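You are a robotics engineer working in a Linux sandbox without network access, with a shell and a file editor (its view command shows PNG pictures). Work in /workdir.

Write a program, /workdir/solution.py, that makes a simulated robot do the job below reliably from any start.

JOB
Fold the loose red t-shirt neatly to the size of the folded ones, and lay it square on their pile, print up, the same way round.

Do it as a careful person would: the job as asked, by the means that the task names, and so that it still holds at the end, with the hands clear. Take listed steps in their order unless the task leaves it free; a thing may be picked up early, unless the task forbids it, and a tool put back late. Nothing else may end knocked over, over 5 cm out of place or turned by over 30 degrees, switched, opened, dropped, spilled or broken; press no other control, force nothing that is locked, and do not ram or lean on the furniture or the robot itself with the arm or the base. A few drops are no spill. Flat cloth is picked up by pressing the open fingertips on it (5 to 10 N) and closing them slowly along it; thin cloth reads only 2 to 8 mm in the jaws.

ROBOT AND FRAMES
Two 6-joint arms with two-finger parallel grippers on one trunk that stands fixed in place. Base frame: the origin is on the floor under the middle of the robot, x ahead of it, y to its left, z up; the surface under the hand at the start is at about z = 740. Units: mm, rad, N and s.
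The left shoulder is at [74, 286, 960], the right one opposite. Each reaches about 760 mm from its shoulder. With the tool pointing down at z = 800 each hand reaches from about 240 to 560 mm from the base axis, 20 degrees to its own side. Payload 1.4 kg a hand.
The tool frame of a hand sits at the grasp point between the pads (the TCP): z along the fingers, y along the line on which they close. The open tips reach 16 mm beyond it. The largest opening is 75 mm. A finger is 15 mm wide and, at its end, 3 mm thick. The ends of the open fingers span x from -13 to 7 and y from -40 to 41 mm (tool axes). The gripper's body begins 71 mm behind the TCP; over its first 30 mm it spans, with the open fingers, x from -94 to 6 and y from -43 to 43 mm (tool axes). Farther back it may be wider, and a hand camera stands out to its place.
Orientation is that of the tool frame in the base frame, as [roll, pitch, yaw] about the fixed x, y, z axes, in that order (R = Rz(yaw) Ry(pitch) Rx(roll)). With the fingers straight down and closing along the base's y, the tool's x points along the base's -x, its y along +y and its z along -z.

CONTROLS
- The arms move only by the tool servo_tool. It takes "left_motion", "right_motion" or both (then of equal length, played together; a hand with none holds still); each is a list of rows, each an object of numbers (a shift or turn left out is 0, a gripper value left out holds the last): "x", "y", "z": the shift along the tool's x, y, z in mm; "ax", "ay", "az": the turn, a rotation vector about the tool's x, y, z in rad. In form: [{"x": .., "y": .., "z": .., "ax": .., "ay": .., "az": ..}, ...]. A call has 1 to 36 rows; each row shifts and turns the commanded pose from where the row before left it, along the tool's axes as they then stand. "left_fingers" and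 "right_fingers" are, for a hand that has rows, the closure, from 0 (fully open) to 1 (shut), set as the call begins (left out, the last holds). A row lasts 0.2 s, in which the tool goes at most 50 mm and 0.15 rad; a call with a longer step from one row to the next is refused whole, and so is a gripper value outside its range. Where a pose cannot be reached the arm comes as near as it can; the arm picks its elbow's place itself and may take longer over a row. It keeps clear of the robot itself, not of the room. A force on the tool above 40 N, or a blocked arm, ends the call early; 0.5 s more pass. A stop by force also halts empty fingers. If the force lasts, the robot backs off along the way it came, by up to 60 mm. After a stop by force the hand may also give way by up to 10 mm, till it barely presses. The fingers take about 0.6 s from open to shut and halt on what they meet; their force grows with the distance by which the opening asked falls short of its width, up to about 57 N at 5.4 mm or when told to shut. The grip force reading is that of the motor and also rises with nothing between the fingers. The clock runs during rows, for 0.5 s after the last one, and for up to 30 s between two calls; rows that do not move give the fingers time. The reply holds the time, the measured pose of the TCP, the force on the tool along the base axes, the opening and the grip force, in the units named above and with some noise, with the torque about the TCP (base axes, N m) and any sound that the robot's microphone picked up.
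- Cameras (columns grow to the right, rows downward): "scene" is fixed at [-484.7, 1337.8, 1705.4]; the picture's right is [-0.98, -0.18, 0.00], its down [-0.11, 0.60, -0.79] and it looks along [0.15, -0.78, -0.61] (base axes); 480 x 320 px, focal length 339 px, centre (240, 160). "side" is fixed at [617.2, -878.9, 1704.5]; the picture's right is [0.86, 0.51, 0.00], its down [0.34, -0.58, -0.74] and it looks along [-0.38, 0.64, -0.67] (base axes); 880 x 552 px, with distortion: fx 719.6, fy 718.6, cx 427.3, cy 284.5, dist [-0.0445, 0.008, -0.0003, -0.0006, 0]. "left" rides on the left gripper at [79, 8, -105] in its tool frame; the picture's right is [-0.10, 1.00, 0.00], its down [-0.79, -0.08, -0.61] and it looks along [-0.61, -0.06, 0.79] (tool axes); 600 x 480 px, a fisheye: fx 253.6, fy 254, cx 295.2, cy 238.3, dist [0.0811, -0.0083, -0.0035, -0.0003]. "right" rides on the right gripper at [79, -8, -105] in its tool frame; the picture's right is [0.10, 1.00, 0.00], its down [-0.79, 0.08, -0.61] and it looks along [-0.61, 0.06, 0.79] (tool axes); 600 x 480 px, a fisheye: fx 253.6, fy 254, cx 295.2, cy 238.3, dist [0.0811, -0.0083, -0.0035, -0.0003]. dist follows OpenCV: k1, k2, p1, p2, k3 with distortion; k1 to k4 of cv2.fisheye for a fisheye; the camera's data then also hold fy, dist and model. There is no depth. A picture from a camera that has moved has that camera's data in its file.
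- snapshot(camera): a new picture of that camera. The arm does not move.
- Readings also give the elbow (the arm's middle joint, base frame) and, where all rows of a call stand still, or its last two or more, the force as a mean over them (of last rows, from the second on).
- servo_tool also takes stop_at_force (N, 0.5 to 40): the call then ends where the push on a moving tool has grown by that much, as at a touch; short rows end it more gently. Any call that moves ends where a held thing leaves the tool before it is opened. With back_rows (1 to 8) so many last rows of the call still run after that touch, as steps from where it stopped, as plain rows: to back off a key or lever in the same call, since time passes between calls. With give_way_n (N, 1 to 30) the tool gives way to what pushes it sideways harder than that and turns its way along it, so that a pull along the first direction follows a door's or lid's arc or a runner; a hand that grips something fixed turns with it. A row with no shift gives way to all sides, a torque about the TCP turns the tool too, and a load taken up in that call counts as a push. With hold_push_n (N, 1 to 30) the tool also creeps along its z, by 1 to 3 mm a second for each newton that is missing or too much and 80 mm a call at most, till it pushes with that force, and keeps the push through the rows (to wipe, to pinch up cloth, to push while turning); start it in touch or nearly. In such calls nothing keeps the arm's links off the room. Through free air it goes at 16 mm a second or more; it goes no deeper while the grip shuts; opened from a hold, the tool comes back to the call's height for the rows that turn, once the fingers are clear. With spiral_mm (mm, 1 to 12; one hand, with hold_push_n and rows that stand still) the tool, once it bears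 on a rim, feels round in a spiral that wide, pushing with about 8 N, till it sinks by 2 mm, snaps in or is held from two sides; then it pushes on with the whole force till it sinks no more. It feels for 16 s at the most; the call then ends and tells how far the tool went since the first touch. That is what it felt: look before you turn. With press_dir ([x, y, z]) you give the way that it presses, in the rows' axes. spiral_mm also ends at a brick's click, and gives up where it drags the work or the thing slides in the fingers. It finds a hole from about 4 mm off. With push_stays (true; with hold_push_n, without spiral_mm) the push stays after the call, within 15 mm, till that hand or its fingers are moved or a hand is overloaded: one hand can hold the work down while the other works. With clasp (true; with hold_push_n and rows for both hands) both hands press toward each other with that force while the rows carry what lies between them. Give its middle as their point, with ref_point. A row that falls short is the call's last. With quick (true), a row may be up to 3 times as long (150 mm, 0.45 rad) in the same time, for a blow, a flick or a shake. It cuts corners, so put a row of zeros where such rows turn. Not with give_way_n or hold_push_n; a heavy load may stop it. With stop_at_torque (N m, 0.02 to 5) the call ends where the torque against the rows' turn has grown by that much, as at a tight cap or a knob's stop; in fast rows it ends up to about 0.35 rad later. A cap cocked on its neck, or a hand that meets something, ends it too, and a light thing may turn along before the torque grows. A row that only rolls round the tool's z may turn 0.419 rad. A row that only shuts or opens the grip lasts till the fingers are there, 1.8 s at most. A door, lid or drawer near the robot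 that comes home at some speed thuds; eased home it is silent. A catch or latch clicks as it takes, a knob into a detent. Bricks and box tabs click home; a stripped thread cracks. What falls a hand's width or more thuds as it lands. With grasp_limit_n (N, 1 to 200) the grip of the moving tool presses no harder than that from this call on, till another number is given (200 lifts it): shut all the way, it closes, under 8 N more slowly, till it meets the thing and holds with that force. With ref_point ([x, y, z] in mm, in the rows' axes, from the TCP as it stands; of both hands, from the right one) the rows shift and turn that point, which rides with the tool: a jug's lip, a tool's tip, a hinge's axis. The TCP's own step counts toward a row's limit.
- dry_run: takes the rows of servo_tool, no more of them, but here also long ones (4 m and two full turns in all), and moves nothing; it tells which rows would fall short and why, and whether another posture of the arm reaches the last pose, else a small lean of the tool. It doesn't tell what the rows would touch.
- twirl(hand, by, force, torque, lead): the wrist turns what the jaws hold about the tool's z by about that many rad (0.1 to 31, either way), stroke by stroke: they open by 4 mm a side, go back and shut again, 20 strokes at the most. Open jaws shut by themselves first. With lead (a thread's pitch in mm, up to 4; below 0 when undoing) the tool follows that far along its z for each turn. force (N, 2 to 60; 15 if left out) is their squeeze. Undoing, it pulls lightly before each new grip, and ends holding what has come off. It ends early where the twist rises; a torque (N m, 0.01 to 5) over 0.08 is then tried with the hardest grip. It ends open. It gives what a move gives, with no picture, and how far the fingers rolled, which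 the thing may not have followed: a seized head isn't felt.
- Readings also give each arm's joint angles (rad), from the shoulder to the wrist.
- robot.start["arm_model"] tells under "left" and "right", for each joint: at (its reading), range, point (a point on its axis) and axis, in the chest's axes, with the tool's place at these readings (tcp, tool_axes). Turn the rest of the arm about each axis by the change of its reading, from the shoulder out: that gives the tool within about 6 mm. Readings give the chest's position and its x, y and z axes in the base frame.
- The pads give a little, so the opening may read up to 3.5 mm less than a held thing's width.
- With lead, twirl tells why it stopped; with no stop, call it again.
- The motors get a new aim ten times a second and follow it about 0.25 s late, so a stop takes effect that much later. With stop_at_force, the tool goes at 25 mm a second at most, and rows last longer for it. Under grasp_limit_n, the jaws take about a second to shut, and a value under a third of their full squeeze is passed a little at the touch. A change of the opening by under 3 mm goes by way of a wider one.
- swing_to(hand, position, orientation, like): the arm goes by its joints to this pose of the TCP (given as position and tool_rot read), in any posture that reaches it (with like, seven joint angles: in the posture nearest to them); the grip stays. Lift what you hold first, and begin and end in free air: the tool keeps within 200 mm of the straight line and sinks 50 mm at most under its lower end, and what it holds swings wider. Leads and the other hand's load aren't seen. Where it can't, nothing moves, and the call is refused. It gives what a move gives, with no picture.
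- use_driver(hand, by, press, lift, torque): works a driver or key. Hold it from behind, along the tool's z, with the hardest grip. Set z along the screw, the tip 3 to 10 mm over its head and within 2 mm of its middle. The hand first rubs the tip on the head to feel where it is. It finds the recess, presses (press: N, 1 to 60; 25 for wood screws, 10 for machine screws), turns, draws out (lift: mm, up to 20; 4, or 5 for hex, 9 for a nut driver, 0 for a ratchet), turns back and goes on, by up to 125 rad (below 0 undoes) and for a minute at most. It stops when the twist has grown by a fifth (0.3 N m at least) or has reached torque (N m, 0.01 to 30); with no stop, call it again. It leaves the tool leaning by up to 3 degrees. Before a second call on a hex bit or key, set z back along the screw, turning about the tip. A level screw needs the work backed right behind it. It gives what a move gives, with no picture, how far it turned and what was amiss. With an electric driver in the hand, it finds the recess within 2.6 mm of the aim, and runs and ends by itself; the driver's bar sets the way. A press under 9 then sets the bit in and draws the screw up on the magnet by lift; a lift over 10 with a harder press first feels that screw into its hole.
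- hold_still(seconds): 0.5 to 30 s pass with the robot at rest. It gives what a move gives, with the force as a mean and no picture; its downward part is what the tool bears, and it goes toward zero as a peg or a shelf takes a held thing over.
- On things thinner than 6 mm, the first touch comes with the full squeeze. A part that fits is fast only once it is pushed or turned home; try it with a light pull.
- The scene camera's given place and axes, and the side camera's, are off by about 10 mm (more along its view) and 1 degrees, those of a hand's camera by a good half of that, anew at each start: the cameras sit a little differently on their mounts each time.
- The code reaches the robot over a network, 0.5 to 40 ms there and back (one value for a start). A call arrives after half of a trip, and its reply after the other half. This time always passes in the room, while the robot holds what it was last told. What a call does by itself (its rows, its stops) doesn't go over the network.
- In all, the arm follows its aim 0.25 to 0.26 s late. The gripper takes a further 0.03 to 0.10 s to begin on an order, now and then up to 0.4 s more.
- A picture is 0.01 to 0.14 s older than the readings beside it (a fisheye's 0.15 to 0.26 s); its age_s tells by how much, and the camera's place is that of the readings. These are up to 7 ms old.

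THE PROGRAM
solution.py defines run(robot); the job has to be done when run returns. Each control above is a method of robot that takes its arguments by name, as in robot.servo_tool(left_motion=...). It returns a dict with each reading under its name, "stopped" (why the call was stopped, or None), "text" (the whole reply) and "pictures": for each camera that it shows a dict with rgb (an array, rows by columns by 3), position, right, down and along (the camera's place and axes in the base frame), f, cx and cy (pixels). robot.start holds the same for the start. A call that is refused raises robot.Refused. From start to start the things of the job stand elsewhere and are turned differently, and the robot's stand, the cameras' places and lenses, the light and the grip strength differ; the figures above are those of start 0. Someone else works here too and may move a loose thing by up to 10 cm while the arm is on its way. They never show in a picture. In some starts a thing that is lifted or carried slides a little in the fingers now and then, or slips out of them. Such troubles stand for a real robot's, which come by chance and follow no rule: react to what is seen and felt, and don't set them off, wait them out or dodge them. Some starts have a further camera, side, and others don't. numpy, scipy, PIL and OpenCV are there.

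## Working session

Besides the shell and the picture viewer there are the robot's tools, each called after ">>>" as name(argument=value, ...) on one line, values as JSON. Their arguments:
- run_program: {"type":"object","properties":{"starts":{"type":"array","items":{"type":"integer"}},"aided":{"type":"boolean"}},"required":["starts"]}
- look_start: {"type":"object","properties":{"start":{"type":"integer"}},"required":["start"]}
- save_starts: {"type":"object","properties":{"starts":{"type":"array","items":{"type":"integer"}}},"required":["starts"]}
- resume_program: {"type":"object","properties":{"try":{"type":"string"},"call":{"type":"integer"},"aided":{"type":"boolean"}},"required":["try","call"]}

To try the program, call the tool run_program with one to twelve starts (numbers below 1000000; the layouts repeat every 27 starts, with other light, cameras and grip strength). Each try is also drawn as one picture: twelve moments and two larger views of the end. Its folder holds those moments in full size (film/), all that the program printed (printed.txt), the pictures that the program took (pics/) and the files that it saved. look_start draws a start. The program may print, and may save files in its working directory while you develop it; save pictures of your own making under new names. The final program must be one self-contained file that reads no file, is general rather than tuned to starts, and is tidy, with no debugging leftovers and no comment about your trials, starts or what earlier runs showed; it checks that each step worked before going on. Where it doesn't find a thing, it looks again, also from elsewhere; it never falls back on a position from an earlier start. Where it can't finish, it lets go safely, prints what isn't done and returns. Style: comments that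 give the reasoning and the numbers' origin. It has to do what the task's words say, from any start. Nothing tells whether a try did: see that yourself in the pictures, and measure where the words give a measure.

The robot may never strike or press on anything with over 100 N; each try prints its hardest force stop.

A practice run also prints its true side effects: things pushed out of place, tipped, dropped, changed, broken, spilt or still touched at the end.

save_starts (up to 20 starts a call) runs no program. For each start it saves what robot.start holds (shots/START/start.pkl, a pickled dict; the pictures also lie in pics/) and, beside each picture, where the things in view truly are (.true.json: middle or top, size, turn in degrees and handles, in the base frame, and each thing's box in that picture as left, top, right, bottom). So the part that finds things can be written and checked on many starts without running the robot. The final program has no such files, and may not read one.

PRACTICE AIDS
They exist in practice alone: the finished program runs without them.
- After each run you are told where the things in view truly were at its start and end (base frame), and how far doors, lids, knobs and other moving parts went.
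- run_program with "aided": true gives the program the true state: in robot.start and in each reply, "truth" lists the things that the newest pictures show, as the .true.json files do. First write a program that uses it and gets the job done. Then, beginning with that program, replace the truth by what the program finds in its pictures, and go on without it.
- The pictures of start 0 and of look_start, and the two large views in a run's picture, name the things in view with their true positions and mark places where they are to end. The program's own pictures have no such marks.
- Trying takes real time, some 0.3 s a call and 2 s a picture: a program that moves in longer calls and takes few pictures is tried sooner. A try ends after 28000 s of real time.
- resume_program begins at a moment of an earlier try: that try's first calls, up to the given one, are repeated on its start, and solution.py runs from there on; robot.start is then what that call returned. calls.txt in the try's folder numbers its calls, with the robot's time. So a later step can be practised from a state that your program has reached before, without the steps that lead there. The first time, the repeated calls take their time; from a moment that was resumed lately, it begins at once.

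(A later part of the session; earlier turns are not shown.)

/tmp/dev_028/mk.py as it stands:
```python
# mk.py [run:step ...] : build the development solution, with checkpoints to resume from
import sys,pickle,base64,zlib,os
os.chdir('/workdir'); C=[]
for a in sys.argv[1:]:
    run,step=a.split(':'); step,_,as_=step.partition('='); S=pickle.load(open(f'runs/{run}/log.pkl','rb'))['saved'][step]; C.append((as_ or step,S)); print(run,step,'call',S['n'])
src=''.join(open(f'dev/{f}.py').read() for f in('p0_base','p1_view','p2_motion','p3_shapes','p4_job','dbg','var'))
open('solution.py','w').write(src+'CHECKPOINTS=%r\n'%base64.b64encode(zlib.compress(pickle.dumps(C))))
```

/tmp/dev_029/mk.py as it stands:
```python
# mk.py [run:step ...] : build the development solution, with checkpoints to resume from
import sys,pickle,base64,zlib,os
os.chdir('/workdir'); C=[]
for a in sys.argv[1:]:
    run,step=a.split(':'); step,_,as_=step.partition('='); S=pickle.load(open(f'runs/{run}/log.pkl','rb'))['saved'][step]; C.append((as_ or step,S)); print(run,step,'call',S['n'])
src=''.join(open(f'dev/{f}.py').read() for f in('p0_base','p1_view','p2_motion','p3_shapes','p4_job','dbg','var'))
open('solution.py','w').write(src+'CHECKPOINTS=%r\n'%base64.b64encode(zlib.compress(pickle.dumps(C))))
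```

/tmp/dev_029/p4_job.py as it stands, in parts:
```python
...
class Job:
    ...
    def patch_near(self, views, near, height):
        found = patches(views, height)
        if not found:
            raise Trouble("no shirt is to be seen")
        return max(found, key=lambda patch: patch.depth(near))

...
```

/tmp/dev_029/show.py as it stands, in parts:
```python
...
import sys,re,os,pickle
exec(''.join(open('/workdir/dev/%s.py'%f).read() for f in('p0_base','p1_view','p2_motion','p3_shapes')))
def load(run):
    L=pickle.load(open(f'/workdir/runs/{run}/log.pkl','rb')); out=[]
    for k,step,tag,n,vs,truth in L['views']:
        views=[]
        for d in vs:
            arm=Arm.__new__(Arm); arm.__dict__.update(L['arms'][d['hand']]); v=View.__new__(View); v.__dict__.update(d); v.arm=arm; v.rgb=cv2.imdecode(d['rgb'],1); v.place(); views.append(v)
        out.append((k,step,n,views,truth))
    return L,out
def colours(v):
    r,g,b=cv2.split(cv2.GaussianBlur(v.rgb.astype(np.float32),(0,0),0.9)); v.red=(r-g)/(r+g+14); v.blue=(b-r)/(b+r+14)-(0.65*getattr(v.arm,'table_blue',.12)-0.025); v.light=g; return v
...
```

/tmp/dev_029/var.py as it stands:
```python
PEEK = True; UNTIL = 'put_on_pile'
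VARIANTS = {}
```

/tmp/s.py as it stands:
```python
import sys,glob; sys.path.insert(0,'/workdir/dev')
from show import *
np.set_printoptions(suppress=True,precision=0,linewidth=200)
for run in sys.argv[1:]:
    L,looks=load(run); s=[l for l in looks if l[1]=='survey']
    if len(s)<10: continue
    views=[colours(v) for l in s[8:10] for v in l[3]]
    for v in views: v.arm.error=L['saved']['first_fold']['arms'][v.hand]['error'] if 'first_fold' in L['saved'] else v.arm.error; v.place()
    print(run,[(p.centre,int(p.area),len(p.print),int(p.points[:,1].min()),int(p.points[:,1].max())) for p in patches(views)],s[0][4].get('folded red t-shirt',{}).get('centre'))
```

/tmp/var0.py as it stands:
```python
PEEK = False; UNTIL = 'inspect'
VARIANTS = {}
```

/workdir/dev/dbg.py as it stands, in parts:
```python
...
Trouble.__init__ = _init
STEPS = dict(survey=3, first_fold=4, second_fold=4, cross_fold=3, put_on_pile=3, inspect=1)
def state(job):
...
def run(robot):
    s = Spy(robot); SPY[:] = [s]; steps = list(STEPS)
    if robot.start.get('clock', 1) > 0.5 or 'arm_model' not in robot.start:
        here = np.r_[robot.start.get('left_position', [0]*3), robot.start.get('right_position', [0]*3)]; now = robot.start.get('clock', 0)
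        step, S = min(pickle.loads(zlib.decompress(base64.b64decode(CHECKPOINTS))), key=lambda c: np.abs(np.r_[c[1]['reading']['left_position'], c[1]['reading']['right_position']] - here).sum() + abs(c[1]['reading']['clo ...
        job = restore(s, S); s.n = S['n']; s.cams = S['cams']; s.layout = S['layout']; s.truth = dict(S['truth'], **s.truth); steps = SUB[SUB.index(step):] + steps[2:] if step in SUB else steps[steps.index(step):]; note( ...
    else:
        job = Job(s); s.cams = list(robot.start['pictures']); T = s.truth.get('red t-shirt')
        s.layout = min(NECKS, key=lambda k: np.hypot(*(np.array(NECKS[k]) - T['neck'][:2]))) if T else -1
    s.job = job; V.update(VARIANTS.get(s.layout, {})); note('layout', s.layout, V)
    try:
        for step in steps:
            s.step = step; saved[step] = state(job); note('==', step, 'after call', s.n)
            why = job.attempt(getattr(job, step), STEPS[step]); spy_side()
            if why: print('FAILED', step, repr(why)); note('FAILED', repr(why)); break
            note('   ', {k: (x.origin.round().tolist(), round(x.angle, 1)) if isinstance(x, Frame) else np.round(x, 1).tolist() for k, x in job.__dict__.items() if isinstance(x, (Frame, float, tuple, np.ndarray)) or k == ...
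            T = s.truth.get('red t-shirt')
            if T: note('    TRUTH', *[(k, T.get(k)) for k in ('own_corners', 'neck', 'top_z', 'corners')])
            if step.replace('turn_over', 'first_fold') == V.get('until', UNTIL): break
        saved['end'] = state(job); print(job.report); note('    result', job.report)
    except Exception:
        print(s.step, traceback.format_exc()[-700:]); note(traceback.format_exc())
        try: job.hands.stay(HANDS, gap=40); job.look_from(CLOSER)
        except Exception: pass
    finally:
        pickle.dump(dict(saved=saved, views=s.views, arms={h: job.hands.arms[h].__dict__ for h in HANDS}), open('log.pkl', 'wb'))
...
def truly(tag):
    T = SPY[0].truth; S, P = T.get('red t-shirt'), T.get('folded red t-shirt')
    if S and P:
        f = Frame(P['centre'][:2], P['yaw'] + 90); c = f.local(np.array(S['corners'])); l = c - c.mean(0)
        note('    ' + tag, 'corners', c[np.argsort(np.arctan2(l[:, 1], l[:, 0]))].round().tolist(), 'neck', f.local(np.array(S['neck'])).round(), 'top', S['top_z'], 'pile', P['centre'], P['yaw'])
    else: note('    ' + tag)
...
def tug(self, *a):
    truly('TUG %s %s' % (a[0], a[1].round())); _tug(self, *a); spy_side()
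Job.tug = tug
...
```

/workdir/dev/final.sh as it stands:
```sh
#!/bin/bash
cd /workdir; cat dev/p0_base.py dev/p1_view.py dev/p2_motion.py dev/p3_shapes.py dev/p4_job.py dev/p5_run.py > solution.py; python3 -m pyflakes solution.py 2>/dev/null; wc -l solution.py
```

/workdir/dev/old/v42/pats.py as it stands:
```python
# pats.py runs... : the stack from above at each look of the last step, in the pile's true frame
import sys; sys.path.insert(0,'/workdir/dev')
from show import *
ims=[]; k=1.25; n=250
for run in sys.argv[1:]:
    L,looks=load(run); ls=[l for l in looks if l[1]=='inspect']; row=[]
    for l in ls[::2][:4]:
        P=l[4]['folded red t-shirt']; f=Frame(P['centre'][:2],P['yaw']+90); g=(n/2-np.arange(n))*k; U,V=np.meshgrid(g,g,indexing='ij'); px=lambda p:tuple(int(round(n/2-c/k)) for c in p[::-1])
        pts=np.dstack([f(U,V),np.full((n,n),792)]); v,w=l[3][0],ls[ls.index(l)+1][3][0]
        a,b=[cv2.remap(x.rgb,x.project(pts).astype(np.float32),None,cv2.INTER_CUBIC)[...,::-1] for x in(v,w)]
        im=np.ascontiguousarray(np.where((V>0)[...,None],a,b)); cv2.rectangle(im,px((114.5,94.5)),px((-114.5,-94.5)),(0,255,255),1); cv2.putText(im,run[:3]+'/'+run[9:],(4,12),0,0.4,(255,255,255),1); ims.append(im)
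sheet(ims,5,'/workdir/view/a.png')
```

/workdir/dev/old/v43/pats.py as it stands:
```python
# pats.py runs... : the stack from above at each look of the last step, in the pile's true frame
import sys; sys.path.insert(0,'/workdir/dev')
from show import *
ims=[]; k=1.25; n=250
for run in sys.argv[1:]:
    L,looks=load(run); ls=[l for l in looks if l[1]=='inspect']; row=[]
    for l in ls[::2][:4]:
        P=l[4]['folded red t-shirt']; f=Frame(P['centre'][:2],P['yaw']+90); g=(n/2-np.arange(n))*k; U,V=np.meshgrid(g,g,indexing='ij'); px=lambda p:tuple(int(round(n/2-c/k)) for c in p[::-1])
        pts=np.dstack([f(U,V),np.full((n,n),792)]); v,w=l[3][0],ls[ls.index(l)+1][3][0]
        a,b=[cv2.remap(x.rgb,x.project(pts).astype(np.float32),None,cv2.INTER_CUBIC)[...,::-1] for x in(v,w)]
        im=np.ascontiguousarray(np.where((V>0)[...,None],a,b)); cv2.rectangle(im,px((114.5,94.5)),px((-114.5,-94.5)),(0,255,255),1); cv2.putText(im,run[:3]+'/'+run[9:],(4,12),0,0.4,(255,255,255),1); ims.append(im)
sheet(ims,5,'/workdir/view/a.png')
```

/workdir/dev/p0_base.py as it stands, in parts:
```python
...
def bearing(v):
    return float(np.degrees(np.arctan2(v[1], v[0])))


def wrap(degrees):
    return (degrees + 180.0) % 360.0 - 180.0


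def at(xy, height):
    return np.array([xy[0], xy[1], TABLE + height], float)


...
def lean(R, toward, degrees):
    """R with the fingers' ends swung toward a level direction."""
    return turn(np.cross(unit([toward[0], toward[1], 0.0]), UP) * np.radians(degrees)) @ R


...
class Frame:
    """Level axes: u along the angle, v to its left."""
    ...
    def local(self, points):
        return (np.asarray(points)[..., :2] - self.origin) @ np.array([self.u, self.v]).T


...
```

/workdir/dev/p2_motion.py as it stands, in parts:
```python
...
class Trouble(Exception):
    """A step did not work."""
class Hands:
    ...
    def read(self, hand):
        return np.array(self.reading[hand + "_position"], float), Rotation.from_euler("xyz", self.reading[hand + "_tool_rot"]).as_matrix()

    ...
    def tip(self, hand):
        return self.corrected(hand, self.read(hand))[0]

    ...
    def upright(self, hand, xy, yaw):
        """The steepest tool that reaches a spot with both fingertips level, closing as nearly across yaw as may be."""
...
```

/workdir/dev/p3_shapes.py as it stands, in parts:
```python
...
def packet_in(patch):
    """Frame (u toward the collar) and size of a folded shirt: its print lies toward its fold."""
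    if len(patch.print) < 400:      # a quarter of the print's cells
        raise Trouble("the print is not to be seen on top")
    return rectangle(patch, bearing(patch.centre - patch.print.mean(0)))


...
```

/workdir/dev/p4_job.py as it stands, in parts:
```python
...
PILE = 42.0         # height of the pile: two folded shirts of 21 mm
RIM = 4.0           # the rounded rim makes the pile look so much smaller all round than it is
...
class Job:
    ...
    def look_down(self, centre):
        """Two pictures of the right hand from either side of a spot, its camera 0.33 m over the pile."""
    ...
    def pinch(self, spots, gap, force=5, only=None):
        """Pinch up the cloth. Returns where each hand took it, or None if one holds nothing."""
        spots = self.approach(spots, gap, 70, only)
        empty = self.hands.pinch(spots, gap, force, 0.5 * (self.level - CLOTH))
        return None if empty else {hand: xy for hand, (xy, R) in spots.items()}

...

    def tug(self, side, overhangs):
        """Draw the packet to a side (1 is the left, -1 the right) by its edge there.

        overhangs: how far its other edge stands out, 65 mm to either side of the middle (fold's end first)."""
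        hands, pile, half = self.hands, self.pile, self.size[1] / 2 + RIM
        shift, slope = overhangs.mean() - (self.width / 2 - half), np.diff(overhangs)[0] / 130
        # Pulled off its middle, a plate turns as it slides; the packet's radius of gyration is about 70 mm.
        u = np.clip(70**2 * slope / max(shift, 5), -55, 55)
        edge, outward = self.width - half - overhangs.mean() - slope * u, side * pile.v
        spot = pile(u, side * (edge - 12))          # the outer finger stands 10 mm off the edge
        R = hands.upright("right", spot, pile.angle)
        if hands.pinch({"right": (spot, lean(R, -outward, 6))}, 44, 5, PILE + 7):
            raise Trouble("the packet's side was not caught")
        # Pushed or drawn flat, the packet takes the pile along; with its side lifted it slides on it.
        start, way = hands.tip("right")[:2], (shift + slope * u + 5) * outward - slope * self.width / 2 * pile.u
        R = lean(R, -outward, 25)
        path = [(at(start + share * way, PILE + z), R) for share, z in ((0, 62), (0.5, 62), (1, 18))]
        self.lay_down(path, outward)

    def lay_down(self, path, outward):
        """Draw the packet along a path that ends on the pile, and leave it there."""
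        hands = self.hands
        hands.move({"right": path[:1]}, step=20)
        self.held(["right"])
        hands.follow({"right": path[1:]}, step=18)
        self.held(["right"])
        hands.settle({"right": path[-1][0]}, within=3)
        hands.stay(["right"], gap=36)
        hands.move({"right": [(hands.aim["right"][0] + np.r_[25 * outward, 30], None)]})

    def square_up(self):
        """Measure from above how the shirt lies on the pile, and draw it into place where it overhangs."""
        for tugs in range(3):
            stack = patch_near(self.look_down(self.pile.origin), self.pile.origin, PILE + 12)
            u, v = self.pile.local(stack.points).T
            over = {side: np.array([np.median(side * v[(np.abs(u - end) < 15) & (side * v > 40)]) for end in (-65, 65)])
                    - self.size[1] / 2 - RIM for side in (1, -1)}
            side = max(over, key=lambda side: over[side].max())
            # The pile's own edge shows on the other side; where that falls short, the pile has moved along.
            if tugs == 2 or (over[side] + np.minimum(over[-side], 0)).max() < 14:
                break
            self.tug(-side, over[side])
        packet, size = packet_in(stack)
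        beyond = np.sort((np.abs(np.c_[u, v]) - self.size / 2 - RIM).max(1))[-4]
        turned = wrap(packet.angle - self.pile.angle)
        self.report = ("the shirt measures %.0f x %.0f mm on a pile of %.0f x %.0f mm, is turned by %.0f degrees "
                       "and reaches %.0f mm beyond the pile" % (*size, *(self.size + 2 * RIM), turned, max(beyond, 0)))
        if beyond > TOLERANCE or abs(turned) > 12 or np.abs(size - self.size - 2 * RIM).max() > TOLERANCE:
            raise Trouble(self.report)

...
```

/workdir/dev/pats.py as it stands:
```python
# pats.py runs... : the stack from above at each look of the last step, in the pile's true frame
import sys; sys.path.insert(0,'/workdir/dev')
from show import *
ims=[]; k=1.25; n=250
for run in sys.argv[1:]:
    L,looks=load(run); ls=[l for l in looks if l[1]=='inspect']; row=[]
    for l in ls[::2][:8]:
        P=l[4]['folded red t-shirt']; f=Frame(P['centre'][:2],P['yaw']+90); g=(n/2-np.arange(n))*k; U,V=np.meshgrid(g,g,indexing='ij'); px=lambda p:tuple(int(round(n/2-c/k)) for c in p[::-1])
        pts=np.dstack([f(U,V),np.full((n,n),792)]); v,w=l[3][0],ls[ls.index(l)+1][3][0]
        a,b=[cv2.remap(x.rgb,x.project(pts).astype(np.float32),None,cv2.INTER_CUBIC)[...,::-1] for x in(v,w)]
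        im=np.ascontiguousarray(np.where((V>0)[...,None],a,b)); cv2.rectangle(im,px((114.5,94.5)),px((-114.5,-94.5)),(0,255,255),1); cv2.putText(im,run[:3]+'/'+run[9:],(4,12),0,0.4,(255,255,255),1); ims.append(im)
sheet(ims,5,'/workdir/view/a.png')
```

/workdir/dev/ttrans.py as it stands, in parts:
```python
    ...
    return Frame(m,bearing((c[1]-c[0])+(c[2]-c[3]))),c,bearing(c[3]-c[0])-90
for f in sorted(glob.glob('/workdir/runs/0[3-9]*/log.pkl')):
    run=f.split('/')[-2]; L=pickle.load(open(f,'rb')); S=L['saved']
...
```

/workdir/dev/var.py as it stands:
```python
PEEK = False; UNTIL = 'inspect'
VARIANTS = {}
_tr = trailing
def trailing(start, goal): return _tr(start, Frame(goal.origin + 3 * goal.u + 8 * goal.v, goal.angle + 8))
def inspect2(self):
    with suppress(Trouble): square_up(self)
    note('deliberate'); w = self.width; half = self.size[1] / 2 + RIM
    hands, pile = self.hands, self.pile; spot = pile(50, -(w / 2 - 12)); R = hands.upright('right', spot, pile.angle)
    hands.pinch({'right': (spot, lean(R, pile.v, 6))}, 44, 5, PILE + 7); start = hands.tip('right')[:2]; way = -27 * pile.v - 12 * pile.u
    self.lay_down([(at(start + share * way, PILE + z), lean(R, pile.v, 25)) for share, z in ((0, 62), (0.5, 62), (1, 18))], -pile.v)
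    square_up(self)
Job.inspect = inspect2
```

View /workdir/view/a.png

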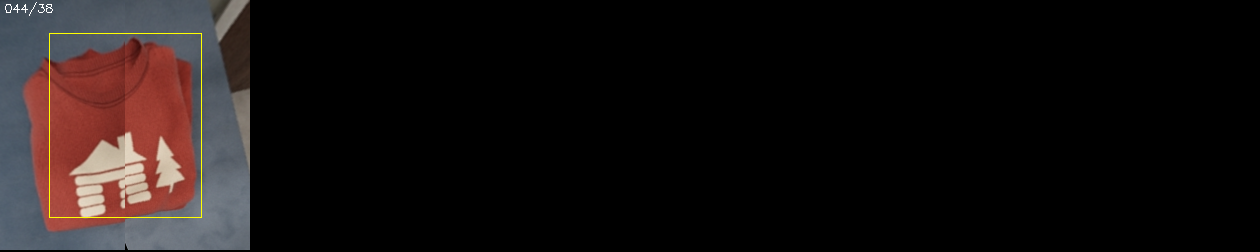

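```bash
cd /workdir && python3 - <<'E'
p='dev/p4_job.py'; s=open(p).read()
s=s.replace('''            # The pile's own edge shows on the other side; where that falls short, the pile has moved along.
            if tugs == 2 or (over[side] + np.minimum(over[-side], 0)).max() < 14:''','''            # The pile's own, lower edge looks up to 12 mm short on the other side; beyond that, the pile has moved along.
            if tugs == 2 or (over[side] + np.minimum(over[-side] + 12, 0)).max() < 13:''')
open(p,'w').write(s)
E
cat > dev/tover.py <<'E'
import sys,glob,re; sys.path.insert(0,'/workdir/dev')
from show import *
np.set_printoptions(suppress=True,precision=0,linewidth=220)
for f in sorted(glob.glob('/workdir/runs/0[3-9]*/log.pkl')):
    run=f.split('/')[-2]
    if not re.search(sys.argv[1],run): continue
    L,looks=load(run); ls=[l for l in looks if l[1]=='inspect']
    if len(ls)<2: continue
    J=L['saved']['inspect']['job']; pile=Frame(*J['pile'][1:]); size=J['size'][1]
    for a,b in zip(ls[::2],ls[1::2]):
        st=patch_near([colours(a[3][0]),colours(b[3][0])],pile.origin,54); u,v=pile.local(st.points).T
        over={s:np.array([np.median(s*v[(np.abs(u-e)<15)&(s*v>40)]) for e in(-65,65)])-size[1]/2-4 for s in(1,-1)}
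        T=b[4]; S,P=T.get('red t-shirt'),T.get('folded red t-shirt'); x=''
        if S:
            g=Frame(P['centre'][:2],P['yaw']+90); c=g.local(np.array(S['corners'])); l=c-c.mean(0); c=c[np.argsort(np.arctan2(l[:,1],l[:,0]))]
            x='true L %s R %s'%(np.interp((-65,65),c[[3,2],0],c[[3,2],1])-94.5,-np.interp((-65,65),c[[0,1],0],c[[0,1],1])-94.5)+' pile err %s'%g.local(pile.origin)
        print(run[:3]+'/'+run[9:],'L',over[1],'R',over[-1],'max',np.round([np.sort(v)[-4]-size[1]/2-4,np.sort(-v)[-4]-size[1]/2-4]),'u',np.round([np.sort(u)[3],np.sort(u)[-4]]),'w %.0f'%J.get('width',[0,0])[1],x)
E
python3 dev/tover.py '03[3-9]|04'; python3 dev/mk.py 033_start38:put_on_pile
```

```text
033/28 L [ 4. -7.] R [ 1. 20.] max [ 5. 21.] u [-105.  128.] w 189 true L [ -2. -15.] R [-7. 14.] pile err [-3. -0.]
033/30 L [ 2. -7.] R [-0. 14.] max [ 4. 14.] u [-104.  128.] w 193 true L [ -5. -16.] R [-7.  6.] pile err [-5. -3.]
033/32 L [-0.  5.] R [6. 8.] max [5. 8.] u [-109.  111.] w 190 true L [-6.  0.] R [-3.  1.] pile err [-2.  0.]
033/34 L [-24.   7.] R [-2. -8.] max [11. -2.] u [-112.  115.] w 191 true L [0. 6.] R [-10. -14.] pile err [-5. -4.]
033/38 L [ -9. -16.] R [ 4. 23.] max [ 3. 59.] u [-129.  139.] w 191 true L [16. 20.] R [-26. -27.] pile err [ 7. 30.]
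033/51 L [22. 11.] R [-10. -12.] max [ 24. -10.] u [-114.  105.] w 181 true L [10. 13.] R [-21. -27.] pile err [-5. -3.]
034/38 L [ 4. -7.] R [-0. 18.] max [ 5. 20.] u [-106.  125.] w 191 true L [ -4. -18.] R [-7. 17.] pile err [-4.  1.]
035/38 L [20. 11.] R [-10. -10.] max [36. -9.] u [-137.  105.] w 191 true L [14. 42.] R [-19. -54.] pile err [-4. -0.]
036/38 L [-0. 13.] R [-4. -2.] max [14.  5.] u [-110.  112.] w 191 true L [-5.  8.] R [-14.  -3.] pile err [-4.  1.]
037/14 L [-3. -9.] R [11. 27.] max [-3. 28.] u [-107.  129.] w 198 true L [ -4. -18.] R [-0. 20.] pile err [-1. -3.]
037/17 L [ 6. 29.] R [-1. -6.] max [30. -0.] u [-118.  118.] w 196 true L [ 7. 30.] R [-16. -11.] pile err [-2. -7.]
037/19 L [-2.  4.] R [-0.  0.] max [4. 2.] u [-110.  119.] w 187 true L [-4. -1.] R [-10.   1.] pile err [-5.  1.]
037/22 L [ 7. 10.] R [8. 3.] max [10.  8.] u [-116.  112.] w 198 true L [ 4. 12.] R [-5. -4.] pile err [-6. -2.]
037/4 L [-5. -6.] R [2. 6.] max [-5.  8.] u [-114.  122.] w 189 true L [-10. -11.] R [-7.  4.] pile err [-5. -4.]
041/38 L [-1.  2.] R [2. 3.] max [5. 9.] u [-109.  115.] w 191 true L [-9. -3.] R [-4.  4.] pile err [-4.  0.]
042/38 L [21. 29.] R [-10. -10.] max [36. -8.] u [-122.  113.] w 191 true L [18. 33.] R [-31. -45.] pile err [-4.  0.]
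042/38 L [-25. -11.] R [32. 23.] max [-3. 33.] u [-122.  121.] w 191 true L [23. 38.] R [-34. -63.] pile err [-7. 44.]
042/38 L [19. 26.] R [-10.  -7.] max [27. -6.] u [-107.  126.] w 191 true L [24. 31.] R [-39. -67.] pile err [-19.   2.]
042/38 L [-19.   4.] R [ 7. 12.] max [ 5. 22.] u [-110.  136.] w 191 true L [26. 40.] R [-37. -66.] pile err [-25.  32.]
043/38 L [ -3. -10.] R [-5. 23.] max [13. 31.] u [-115.  137.] w 191 true L [5. 7.] R [-12. -12.] pile err [-4. 16.]
044/38 L [17. 21.] R [ -8. -11.] max [32. -8.] u [-128.  108.] w 191 true L [ 5. 25.] R [-16. -33.] pile err [-4. -0.]
033_start38 put_on_pile call 142
```

>>> resume_program(try="033_start38", call=142, aided=true)

```text
start 38: the program ran to its end; ended at 286 s after 71 calls; force stops 0; side effects: none; picture: runs/045_start38/film.png
truly, at the start (base frame, mm): red t-shirt middle [535.0, 58.0, 744.0], its own corners (two of the hem, then the upper outer ends) [[394.0, 291.0, 756.0], [483.0, -28.0, 749.0], [568.0, -207.0, 743.0], [611.0, 82.0, 749.0]], the middle of its top edge [723.0, 11.0, 742.0], 82% lying open; red tape gun middle [455.0, 486.0, 769.0], turned 0.0 degrees
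truly, at the end (base frame, mm): red t-shirt middle [578.0, -355.0, 793.0], its own corners (two of the hem, then the upper outer ends) [[678.0, -342.0, 791.0], [666.0, -395.0, 797.0], [626.0, -319.0, 796.0], [615.0, -380.0, 789.0]], the middle of its top edge [680.0, -384.0, 793.0], 28% lying open; folded red t-shirt middle [584.0, -349.0, 771.0], turned -104.0 degrees; folded red t-shirt middle [593.0, -349.0, 750.0], turned -107.0 degrees; red tape gun middle [455.0, 486.0, 769.0], turned 0.0 degrees
the shirt measures 224 x 211 mm on a pile of 223 x 189 mm, is turned by 0 degrees and reaches 20 mm beyond the pile
```

```bash
cd /workdir; sed -n '/== inspect/,$p' runs/045_start38/trace.txt | sed 's/inspect2.//; s/square_up.//g' | cut -c1-200; python3 dev/pats.py 045_start38; python3 dev/tover.py 045
```

```text
== inspect after call 162
163 t=211.5 r= 162 look_down.travel | r n16 [ 580 -339  248] off[-10  -8  -6] F[-1 -1  0] g74.8 
165 t=216.3 r= 168 look_down.travel | r n18 [ 579 -373  253] off[-8 -6 -2] F[-3  0 -1] g74.8 
    packet_in@ [ 578. -345.] -12.0 [218.7 197.8]
    END corners [[-104.0, -86.0], [85.0, -92.0], [86.0, 102.0], [-109.0, 87.0]] neck [89.  8.] top 816.0 pile [584.0, -349.0, 771.0] -104.0
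deliberate
167 t=219.2 r= 174 pinch.touch.travel | r n9 [ 600 -448   66] off[-8 -6  1] F[-1  1  0] g43.8 
168 t=220.0 r= 179 pinch.touch.settle | r n1 [ 603 -445   57] off[-12  -9  -5] F[-3  1  0] g43.8 
169 t=220.7 r= 184 pinch.touch.settle | r n1 [ 608 -442   56] off[-10 -10 -11] F[3 0 1] g43.8 
170 t=221.4 r= 190 pinch.touch.settle | r n1 [ 607 -441   56] off[-10  -9 -16] F[2 0 0] g43.8 
171 t=223.6 r= 207 pinch.touch.stay.stay | r n8 [ 619 -441   51] off[  1 -10 -21] F[-2  0  1] g43.8 
172 t=227.1 r= 246 pinch.stay.stay | r n1 [ 630 -438   49] off[ 12  -6 -23] F[-4  1  4] g3.4 
173 t=227.8 r= 253 pinch.lift_off | r n1 [ 629 -438   56] off[11 -6 -4] F[-4  0  1] g3.4 
174 t=229.0 r= 263 lay_down | r n3 [ 625 -438   86] off[ -3  -1 -18] F[ 3 -1  0] g3.4 
175 t=230.3 r= 277 lay_down | r n4 [ 612 -460   62] off[2 1 2] F[2 1 0] g3.4 
176 t=231.2 r= 287 lay_down.stay.stay | r n1 [ 610 -461   56] off[ 0  0 -4] F[-2  1 -1] g36.3 
177 t=232.0 r= 293 lay_down | r n1 [ 597 -483   62] off[ -6   1 -27] F[ 3  0 -1] g36.3 
178 t=235.1 r= 300 look_down.travel | r n12 [ 589 -333  236] off[  0  -2 -19] F[ 2 -1  0] g75.0 
180 t=239.7 r= 306 look_down.travel | r n18 [ 588 -369  252] off[ 1 -2 -3] F[2 1 1] g75.0 
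    TUG 1 [ 8. 18.] corners [[-105.0, -90.0], [82.0, -110.0], [86.0, 101.0], [-111.0, 86.0]] neck [ 90. -15.] top 817.0 pile [584.0, -349.0, 771.0] -104.0
182 t=242.8 r= 313 tug.tug.pinch.touch.travel | r n9 [ 624 -292   59] off[-4 -3 -7] F[0 0 0] g44.0 
183 t=243.5 r= 319 tug.tug.pinch.touch.settle | r n1 [ 628 -291   55] off[ -3  -4 -14] F[1 0 1] g44.0 
184 t=244.2 r= 328 tug.tug.pinch.touch.settle | r n1 [ 627 -290   57] off[ -4  -5 -19] F[-1  0  0] g44.0 
185 t=244.9 r= 335 tug.tug.pinch.touch.settle | r n1 [ 627 -289   61] off[ -4  -4 -20] F[-1  0  0] g44.0 
186 t=247.1 r= 356 tug.tug.pinch.touch.stay.stay | r n8 [ 640 -291   55] off[  8  -6 -25] F[-2  0  0] g44.0 
187 t=250.4 r= 402 tug.tug.pinch.stay.stay | r n1 [ 650 -297   51] off[ 18 -12 -30] F[-4  0  4] g5.3 
188 t=251.1 r= 410 tug.tug.pinch.lift_off | r n1 [ 649 -297   54] off[ 18 -13  -7] F[-3 -1  0] g5.3 
189 t=252.3 r= 421 tug.tug.lay_down | r n3 [ 646 -296   87] off[ -3   1 -17] F[ 2  0 -1] g5.2 
190 t=253.6 r= 435 tug.tug.lay_down | r n4 [ 647 -276   63] off[0 1 3] F[-2 -1  0] g5.2 
191 t=254.5 r= 442 tug.tug.lay_down.stay.stay | r n1 [ 648 -276   63] off[1 1 3] F[-1  0  1] g36.3 
192 t=255.5 r= 448 tug.tug.lay_down | r n1 [ 650 -250   74] off[ -3   3 -15] F[ 4  1 -1] g36.3 
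    side picture, call 193
194 t=258.3 r= 456 look_down.travel | r n11 [ 591 -327  256] off[1 5 1] F[-3  0 -1] g75.0 
196 t=262.9 r= 461 look_down.travel | r n18 [ 589 -364  254] off[ 2  3 -1] F[2 0 1] g75.0 
    TUG -1 [ 7. 14.] corners [[-97.0, -89.0], [97.0, -87.0], [87.0, 102.0], [-106.0, 92.0]] neck [99. 10.] top 820.0 pile [584.0, -349.0, 771.0] -104.0
198 t=265.9 r= 466 tug.tug.pinch.touch.travel | r n9 [ 585 -419   64] off[-2  6 -2] F[-4  1  1] g44.0 
199 t=266.6 r= 471 tug.tug.pinch.touch.settle | r n1 [ 588 -423   51] off[ -2   6 -14] F[ 1  1 -1] g44.0 
200 t=267.3 r= 476 tug.tug.pinch.touch.settle | r n1 [ 587 -425   59] off[ -2   6 -16] F[-2  0  0] g44.0 
201 t=269.5 r= 490 tug.tug.pinch.touch.stay.stay | r n8 [ 598 -427   52] off[  8   4 -23] F[-3  1  0] g44.0 
202 t=272.7 r= 522 tug.tug.pinch.stay.stay | r n1 [ 608 -425   50] off[ 18   6 -25] F[-4  1  4] g4.9 
203 t=273.5 r= 529 tug.tug.pinch.lift_off | r n1 [ 607 -426   57] off[18  5 -4] F[-3  1  1] g4.8 
204 t=274.6 r= 543 tug.tug.lay_down | r n3 [ 603 -425   85] off[ -4   1 -19] F[ 4 -1 -1] g4.8 
205 t=275.8 r= 557 tug.tug.lay_down | r n3 [ 599 -440   57] off[ 0  0 -2] F[-2  1  1] g4.8 
206 t=276.7 r= 565 tug.tug.lay_down.stay.stay | r n1 [ 599 -442   59] off[ 0 -1 -1] F[-1  1  0] g35.8 
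207 t=277.4 r= 570 tug.tug.lay_down | r n1 [ 587 -465   68] off[ -5  -1 -21] F[ 1 -2 -1] g35.8 
    side picture, call 208
209 t=280.4 r= 581 look_down.travel | r n12 [ 588 -336  234] off[ -1  -5 -21] F[-2  0 -2] g74.8 
211 t=285.0 r= 588 look_down.travel | r n18 [ 587 -369  251] off[ 0 -2 -4] F[0 0 0] g74.8 
    packet_in@ [ 585. -359.] -14.3 [224.  211.2]
    END corners [[-92.0, -104.0], [96.0, -106.0], [91.0, 91.0], [-107.0, 79.0]] neck [102. -11.] top 820.0 pile [584.0, -349.0, 771.0] -104.0
    side picture, call 213
    {'back': 800.0, 'level': 20.0, 'shirt': ([585.0, -182.0], -91.8), 'strip': ([493.0, 33.0], 183.5), 'width': 190.8, 'pile': ([580.0, -348.0], -14.5), 'size': [214.8, 181.4], 'free': [-235.0, 423.0]
    TRUTH ('own_corners', [[678.0, -342.0, 791.0], [666.0, -395.0, 797.0], [626.0, -319.0, 796.0], [615.0, -380.0, 789.0]]) ('neck', [680.0, -384.0, 793.0]) ('top_z', 820.0) ('corners', [[470.0, -428.
    result the shirt measures 224 x 211 mm on a pile of 223 x 189 mm, is turned by 0 degrees and reaches 20 mm beyond the pile
045/38 L [ 4. 10.] R [-1. -2.] max [10.  3.] u [-113.  110.] w 191 true L [-4.  6.] R [-7. -3.] pile err [-4. -0.]
045/38 L [-3.  8.] R [ 8. 18.] max [ 8. 19.] u [-111.  111.] w 191 true L [-5.  5.] R [ 0. 14.] pile err [-4. -0.]
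045/38 L [ 7. 14.] R [ 0. -1.] max [15.  2.] u [-107.  123.] w 191 true L [-0.  6.] R [-6. -7.] pile err [-4. -0.]
045/38 L [-2.  1.] R [15. 19.] max [ 3. 20.] u [-104.  125.] w 191 true L [-13.  -5.] R [10. 11.] pile err [-4. -0.]
```

View /workdir/view/a.png

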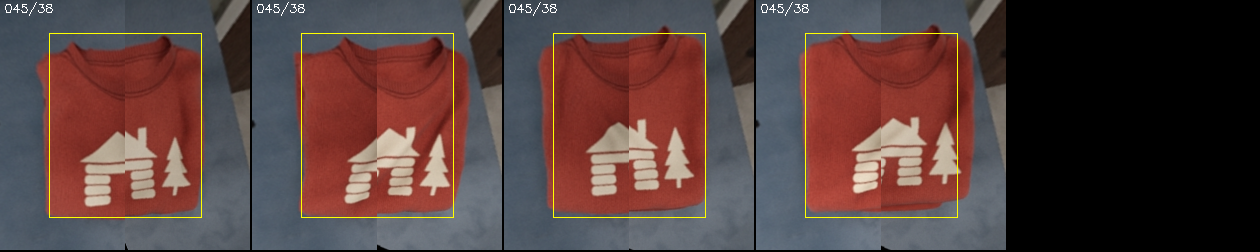

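```bash
cd /workdir && cat > /tmp/t.py <<'E'
import sys,glob,re; sys.path.insert(0,'/workdir/dev')
from show import *
np.set_printoptions(suppress=True,precision=0,linewidth=220)
for run in '033_start28 033_start30 033_start32 033_start34 033_start51 034_start38 035_start38 036_start38 037_start14 037_start17 037_start19 037_start22 037_start4 041_start38 044_start38 045_start38'.split():
    L,looks=load(run); ls=[l for l in looks if l[1]=='inspect']
    J=L['saved']['inspect']['job']; pile=Frame(*J['pile'][1:]); size=J['size'][1]
    for a,b in zip(ls[::2],ls[1::2]):
        st=patch_near([colours(a[3][0]),colours(b[3][0])],pile.origin,54); u,v=pile.local(st.points).T
        over={s:np.array([np.median(s*v[(np.abs(u-e)<15)&(s*v>40)]) for e in(-65,65)])-size[1]/2-4 for s in(1,-1)}
        side=max(over,key=lambda s:over[s].max()); pk,sz=packet_in(st)
        T=b[4]; S,P=T.get('red t-shirt'),T.get('folded red t-shirt')
        g=Frame(P['centre'][:2],P['yaw']+90); c=g.local(np.array(S['corners'])); l=c-c.mean(0); c=c[np.argsort(np.arctan2(l[:,1],l[:,0]))]
        e=np.array([bearing(c[1]-c[0]),bearing(c[2]-c[3]),bearing(c[3]-c[0])-90])
        print(run[:3]+'/'+run[9:],side,over[side],over[-side],'slope %5.1f'%np.degrees(side*np.diff(over[side])[0]/130),'rect %5.1f'%wrap(pk.angle-pile.angle),sz,'true R,L,fold',e,'%.1f'%e.mean(),'centre',c.mean(0))
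E
python3 /tmp/t.py
```

```text
033/28 -1 [ 1. 20.] [ 4. -7.] slope  -8.1 rect  -6.5 [229. 201.] true R,L,fold [-9. -6. -6.] -6.9 centre [ 9. -7.]
033/30 -1 [-0. 14.] [ 2. -7.] slope  -6.1 rect  -5.4 [229. 197.] true R,L,fold [-6. -5. -5.] -5.1 centre [12. -6.]
033/32 -1 [6. 8.] [-0.  5.] slope  -1.0 rect  -0.3 [216. 201.] true R,L,fold [-1.  3.  3.] 1.4 centre [-8. -1.]
033/34 1 [-24.   7.] [-2. -8.] slope  13.8 rect   2.4 [218. 193.] true R,L,fold [2. 3. 5.] 3.3 centre [-1.  7.]
033/51 1 [22. 11.] [-10. -12.] slope  -5.0 rect   1.5 [215. 203.] true R,L,fold [2. 1. 3.] 2.3 centre [-6. 17.]
034/38 -1 [-0. 18.] [ 4. -7.] slope  -8.3 rect  -5.3 [229. 201.] true R,L,fold [-10.  -6.  -7.] -7.6 centre [ 3. -8.]
035/38 1 [20. 11.] [-10. -10.] slope  -4.2 rect   9.2 [224. 216.] true R,L,fold [15. 14. 17.] 15.4 centre [-23.  28.]
036/38 1 [-0. 13.] [-4. -2.] slope   5.8 rect   4.8 [214. 200.] true R,L,fold [-5.  6.  3.] 1.4 centre [-8.  5.]
037/14 -1 [11. 27.] [-3. -9.] slope  -7.3 rect  -3.6 [231. 207.] true R,L,fold [-9. -6. -5.] -6.6 centre [  6. -11.]
037/17 1 [ 6. 29.] [-1. -6.] slope  10.0 rect   5.0 [226. 208.] true R,L,fold [-2. 10.  6.] 4.6 centre [-10.  14.]
037/19 1 [-2.  4.] [-0.  0.] slope   2.4 rect   1.4 [222. 195.] true R,L,fold [-5.  1.  1.] -1.0 centre [-8.  1.]
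037/22 1 [ 7. 10.] [8. 3.] slope   1.4 rect   1.9 [223. 206.] true R,L,fold [-1.  4.  3.] 2.3 centre [-14.   6.]
037/4 -1 [2. 6.] [-5. -6.] slope  -1.5 rect  -0.7 [231. 190.] true R,L,fold [-5. -1.  2.] -1.3 centre [-6. -4.]
041/38 -1 [2. 3.] [-1.  2.] slope  -0.5 rect   1.6 [219. 199.] true R,L,fold [-3.  3.  1.] -0.0 centre [-5. -3.]
044/38 1 [17. 21.] [ -8. -11.] slope   1.8 rect   8.8 [218. 211.] true R,L,fold [ 8.  9. 11.] 9.1 centre [-18.  17.]
045/38 1 [ 4. 10.] [-1. -2.] slope   2.5 rect   2.4 [219. 198.] true R,L,fold [-2.  4.  2.] 1.3 centre [-11.   3.]
045/38 -1 [ 8. 18.] [-3.  8.] slope  -4.4 rect   1.5 [218. 215.] true R,L,fold [-6.  4.  2.] 0.0 centre [-12.  -4.]
045/38 1 [ 7. 14.] [ 0. -1.] slope   3.1 rect   1.4 [224. 205.] true R,L,fold [1. 3. 3.] 2.2 centre [-5.  4.]
045/38 -1 [15. 19.] [-2.  1.] slope  -1.7 rect   0.2 [224. 211.] true R,L,fold [-0.  3.  5.] 2.6 centre [ -3. -10.]
```

```bash
cd /workdir && python3 - <<'E'
p='dev/p4_job.py'; s=open(p).read()
a=s.index("    def tug(self, side, overhangs):"); b=s.index("    def lay_down(")
s=s[:a]+'''    def tug(self, packet, width):
        """Draw the packet onto the pile's middle line by the edge that falls short of the pile's."""
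        hands, aside = self.hands, self.pile.local(packet.origin)[1]
        side, turned = -np.sign(aside), np.radians(wrap(packet.angle - self.pile.angle))
        # Pulled off its middle, a plate turns as it slides; the packet's radius of gyration is about 70 mm.
        u, v = np.clip(70**2 * turned / aside, -50, 40), side * (width / 2 - 16)    # the outer finger stands off the edge
        spot, outward = packet(u, v), side * packet.v
        R = hands.upright("right", spot, packet.angle)
        if hands.pinch({"right": (spot, lean(R, -outward, 6))}, 46, 5, PILE + 7):
            raise Trouble("the packet's side was not caught")
        # Pushed or drawn flat, the packet takes the pile along; with its side lifted it slides on it.
        way = Frame(hands.tip("right")[:2], self.pile.angle)
        self.lay_down([(at(way(share * turned * v, -share * (aside + turned * u)), PILE + z), lean(R, -outward, 25))
                       for share, z in ((0, 62), (0.5, 62), (1, 18))], outward)

'''+s[b:]
a=s.index("        for tugs in range(3):"); b=s.index("        turned = wrap(packet.angle - self.pile.angle)\n        self.report")
s=s[:a]+'''        for tugs in range(3):
            stack = patch_near(self.look_down(self.pile.origin), self.pile.origin, PILE + 12)
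            packet, size = packet_in(stack)
            u, v = self.pile.local(stack.points).T
            left, right = (np.sort(side * v)[-4] - self.size[1] / 2 - RIM for side in (1, -1))
            # The packet is 8 mm wider than the strip was; what the stack has more than that is the pile showing.
            width = min(size[1], self.width + 8)
            packet = Frame(packet(0, np.sign(left - right) * (size[1] - width) / 2), packet.angle)
            if tugs == 2 or max(left, right) < 17 or abs(self.pile.local(packet.origin)[1]) < 5:
                break
            self.tug(packet, width)
        beyond = max(left, right, np.sort(np.abs(u))[-4] - self.size[0] / 2 - RIM)
'''+s[b:]
open(p,'w').write(s)
p='dev/dbg.py'; s=open(p).read()
s=s.replace("truly('TUG %s %s' % (a[0], a[1].round()))","truly('TUG %s %.1f w%.0f' % (self.pile.local(a[0].origin).round(), a[0].angle - self.pile.angle, a[1]))")
open(p,'w').write(s)
E
cat >> /tmp/t.py <<'E'
        left,right=(np.sort(s*v)[-4]-size[1]/2-4 for s in(1,-1)); w=min(sz[1],J['width'][1]+8); q=Frame(pk(0,np.sign(left-right)*(sz[1]-w)/2),pk.angle)
        print('        @',run[:3]+'/'+run[9:],'L %.0f R %.0f'%(left,right),'aside %.0f (true frame %.0f) true %.0f'%(pile.local(q.origin)[1],g.local(q.origin)[1],c.mean(0)[1]),'w %.0f'%w,'TUG' if max(left,right)>=17 and abs(pile.local(q.origin)[1])>=5 else '')
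E
python3 /tmp/t.py | grep @
```

```text
        @ 033/28 L 5 R 21 aside -9 (true frame -9) true -7 w 197 TUG
        @ 033/30 L 4 R 14 aside -4 (true frame -8) true -6 w 197 
        @ 033/32 L 5 R 8 aside -3 (true frame -3) true -1 w 198 
        @ 033/34 L 11 R -2 aside 7 (true frame 3) true 7 w 193 
        @ 033/51 L 24 R -10 aside 24 (true frame 21) true 17 w 189 TUG
        @ 034/38 L 5 R 20 aside -8 (true frame -8) true -8 w 199 TUG
        @ 035/38 L 36 R -9 aside 22 (true frame 22) true 28 w 199 TUG
        @ 036/38 L 14 R 5 aside 2 (true frame 3) true 5 w 199 
        @ 037/14 L -3 R 28 aside -15 (true frame -18) true -11 w 206 TUG
        @ 037/17 L 30 R -0 aside 12 (true frame 6) true 14 w 204 TUG
        @ 037/19 L 4 R 2 aside 0 (true frame 1) true 1 w 195 
        @ 037/22 L 10 R 8 aside 2 (true frame -1) true 6 w 206 
        @ 037/4 L -5 R 8 aside -5 (true frame -9) true -4 w 190 
        @ 041/38 L 5 R 9 aside -3 (true frame -3) true -3 w 199 
        @ 044/38 L 32 R -8 aside 19 (true frame 19) true 17 w 199 TUG
        @ 045/38 L 10 R 3 aside 3 (true frame 2) true 3 w 198 
        @ 045/38 L 8 R 19 aside -15 (true frame -15) true -4 w 199 TUG
        @ 045/38 L 15 R 2 aside 9 (true frame 8) true 4 w 199 
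        @ 045/38 L 3 R 20 aside -15 (true frame -16) true -10 w 199 TUG
```

```bash
cd /workdir && cp /tmp/var0.py dev/var.py && sed -i 's/put_on_pile=3, inspect=1/put_on_pile=3, inspect=2/' dev/dbg.py && python3 dev/mk.py && python3 -c "import ast;ast.parse(open('/workdir/solution.py').read())"
```

```text
(no output)
```

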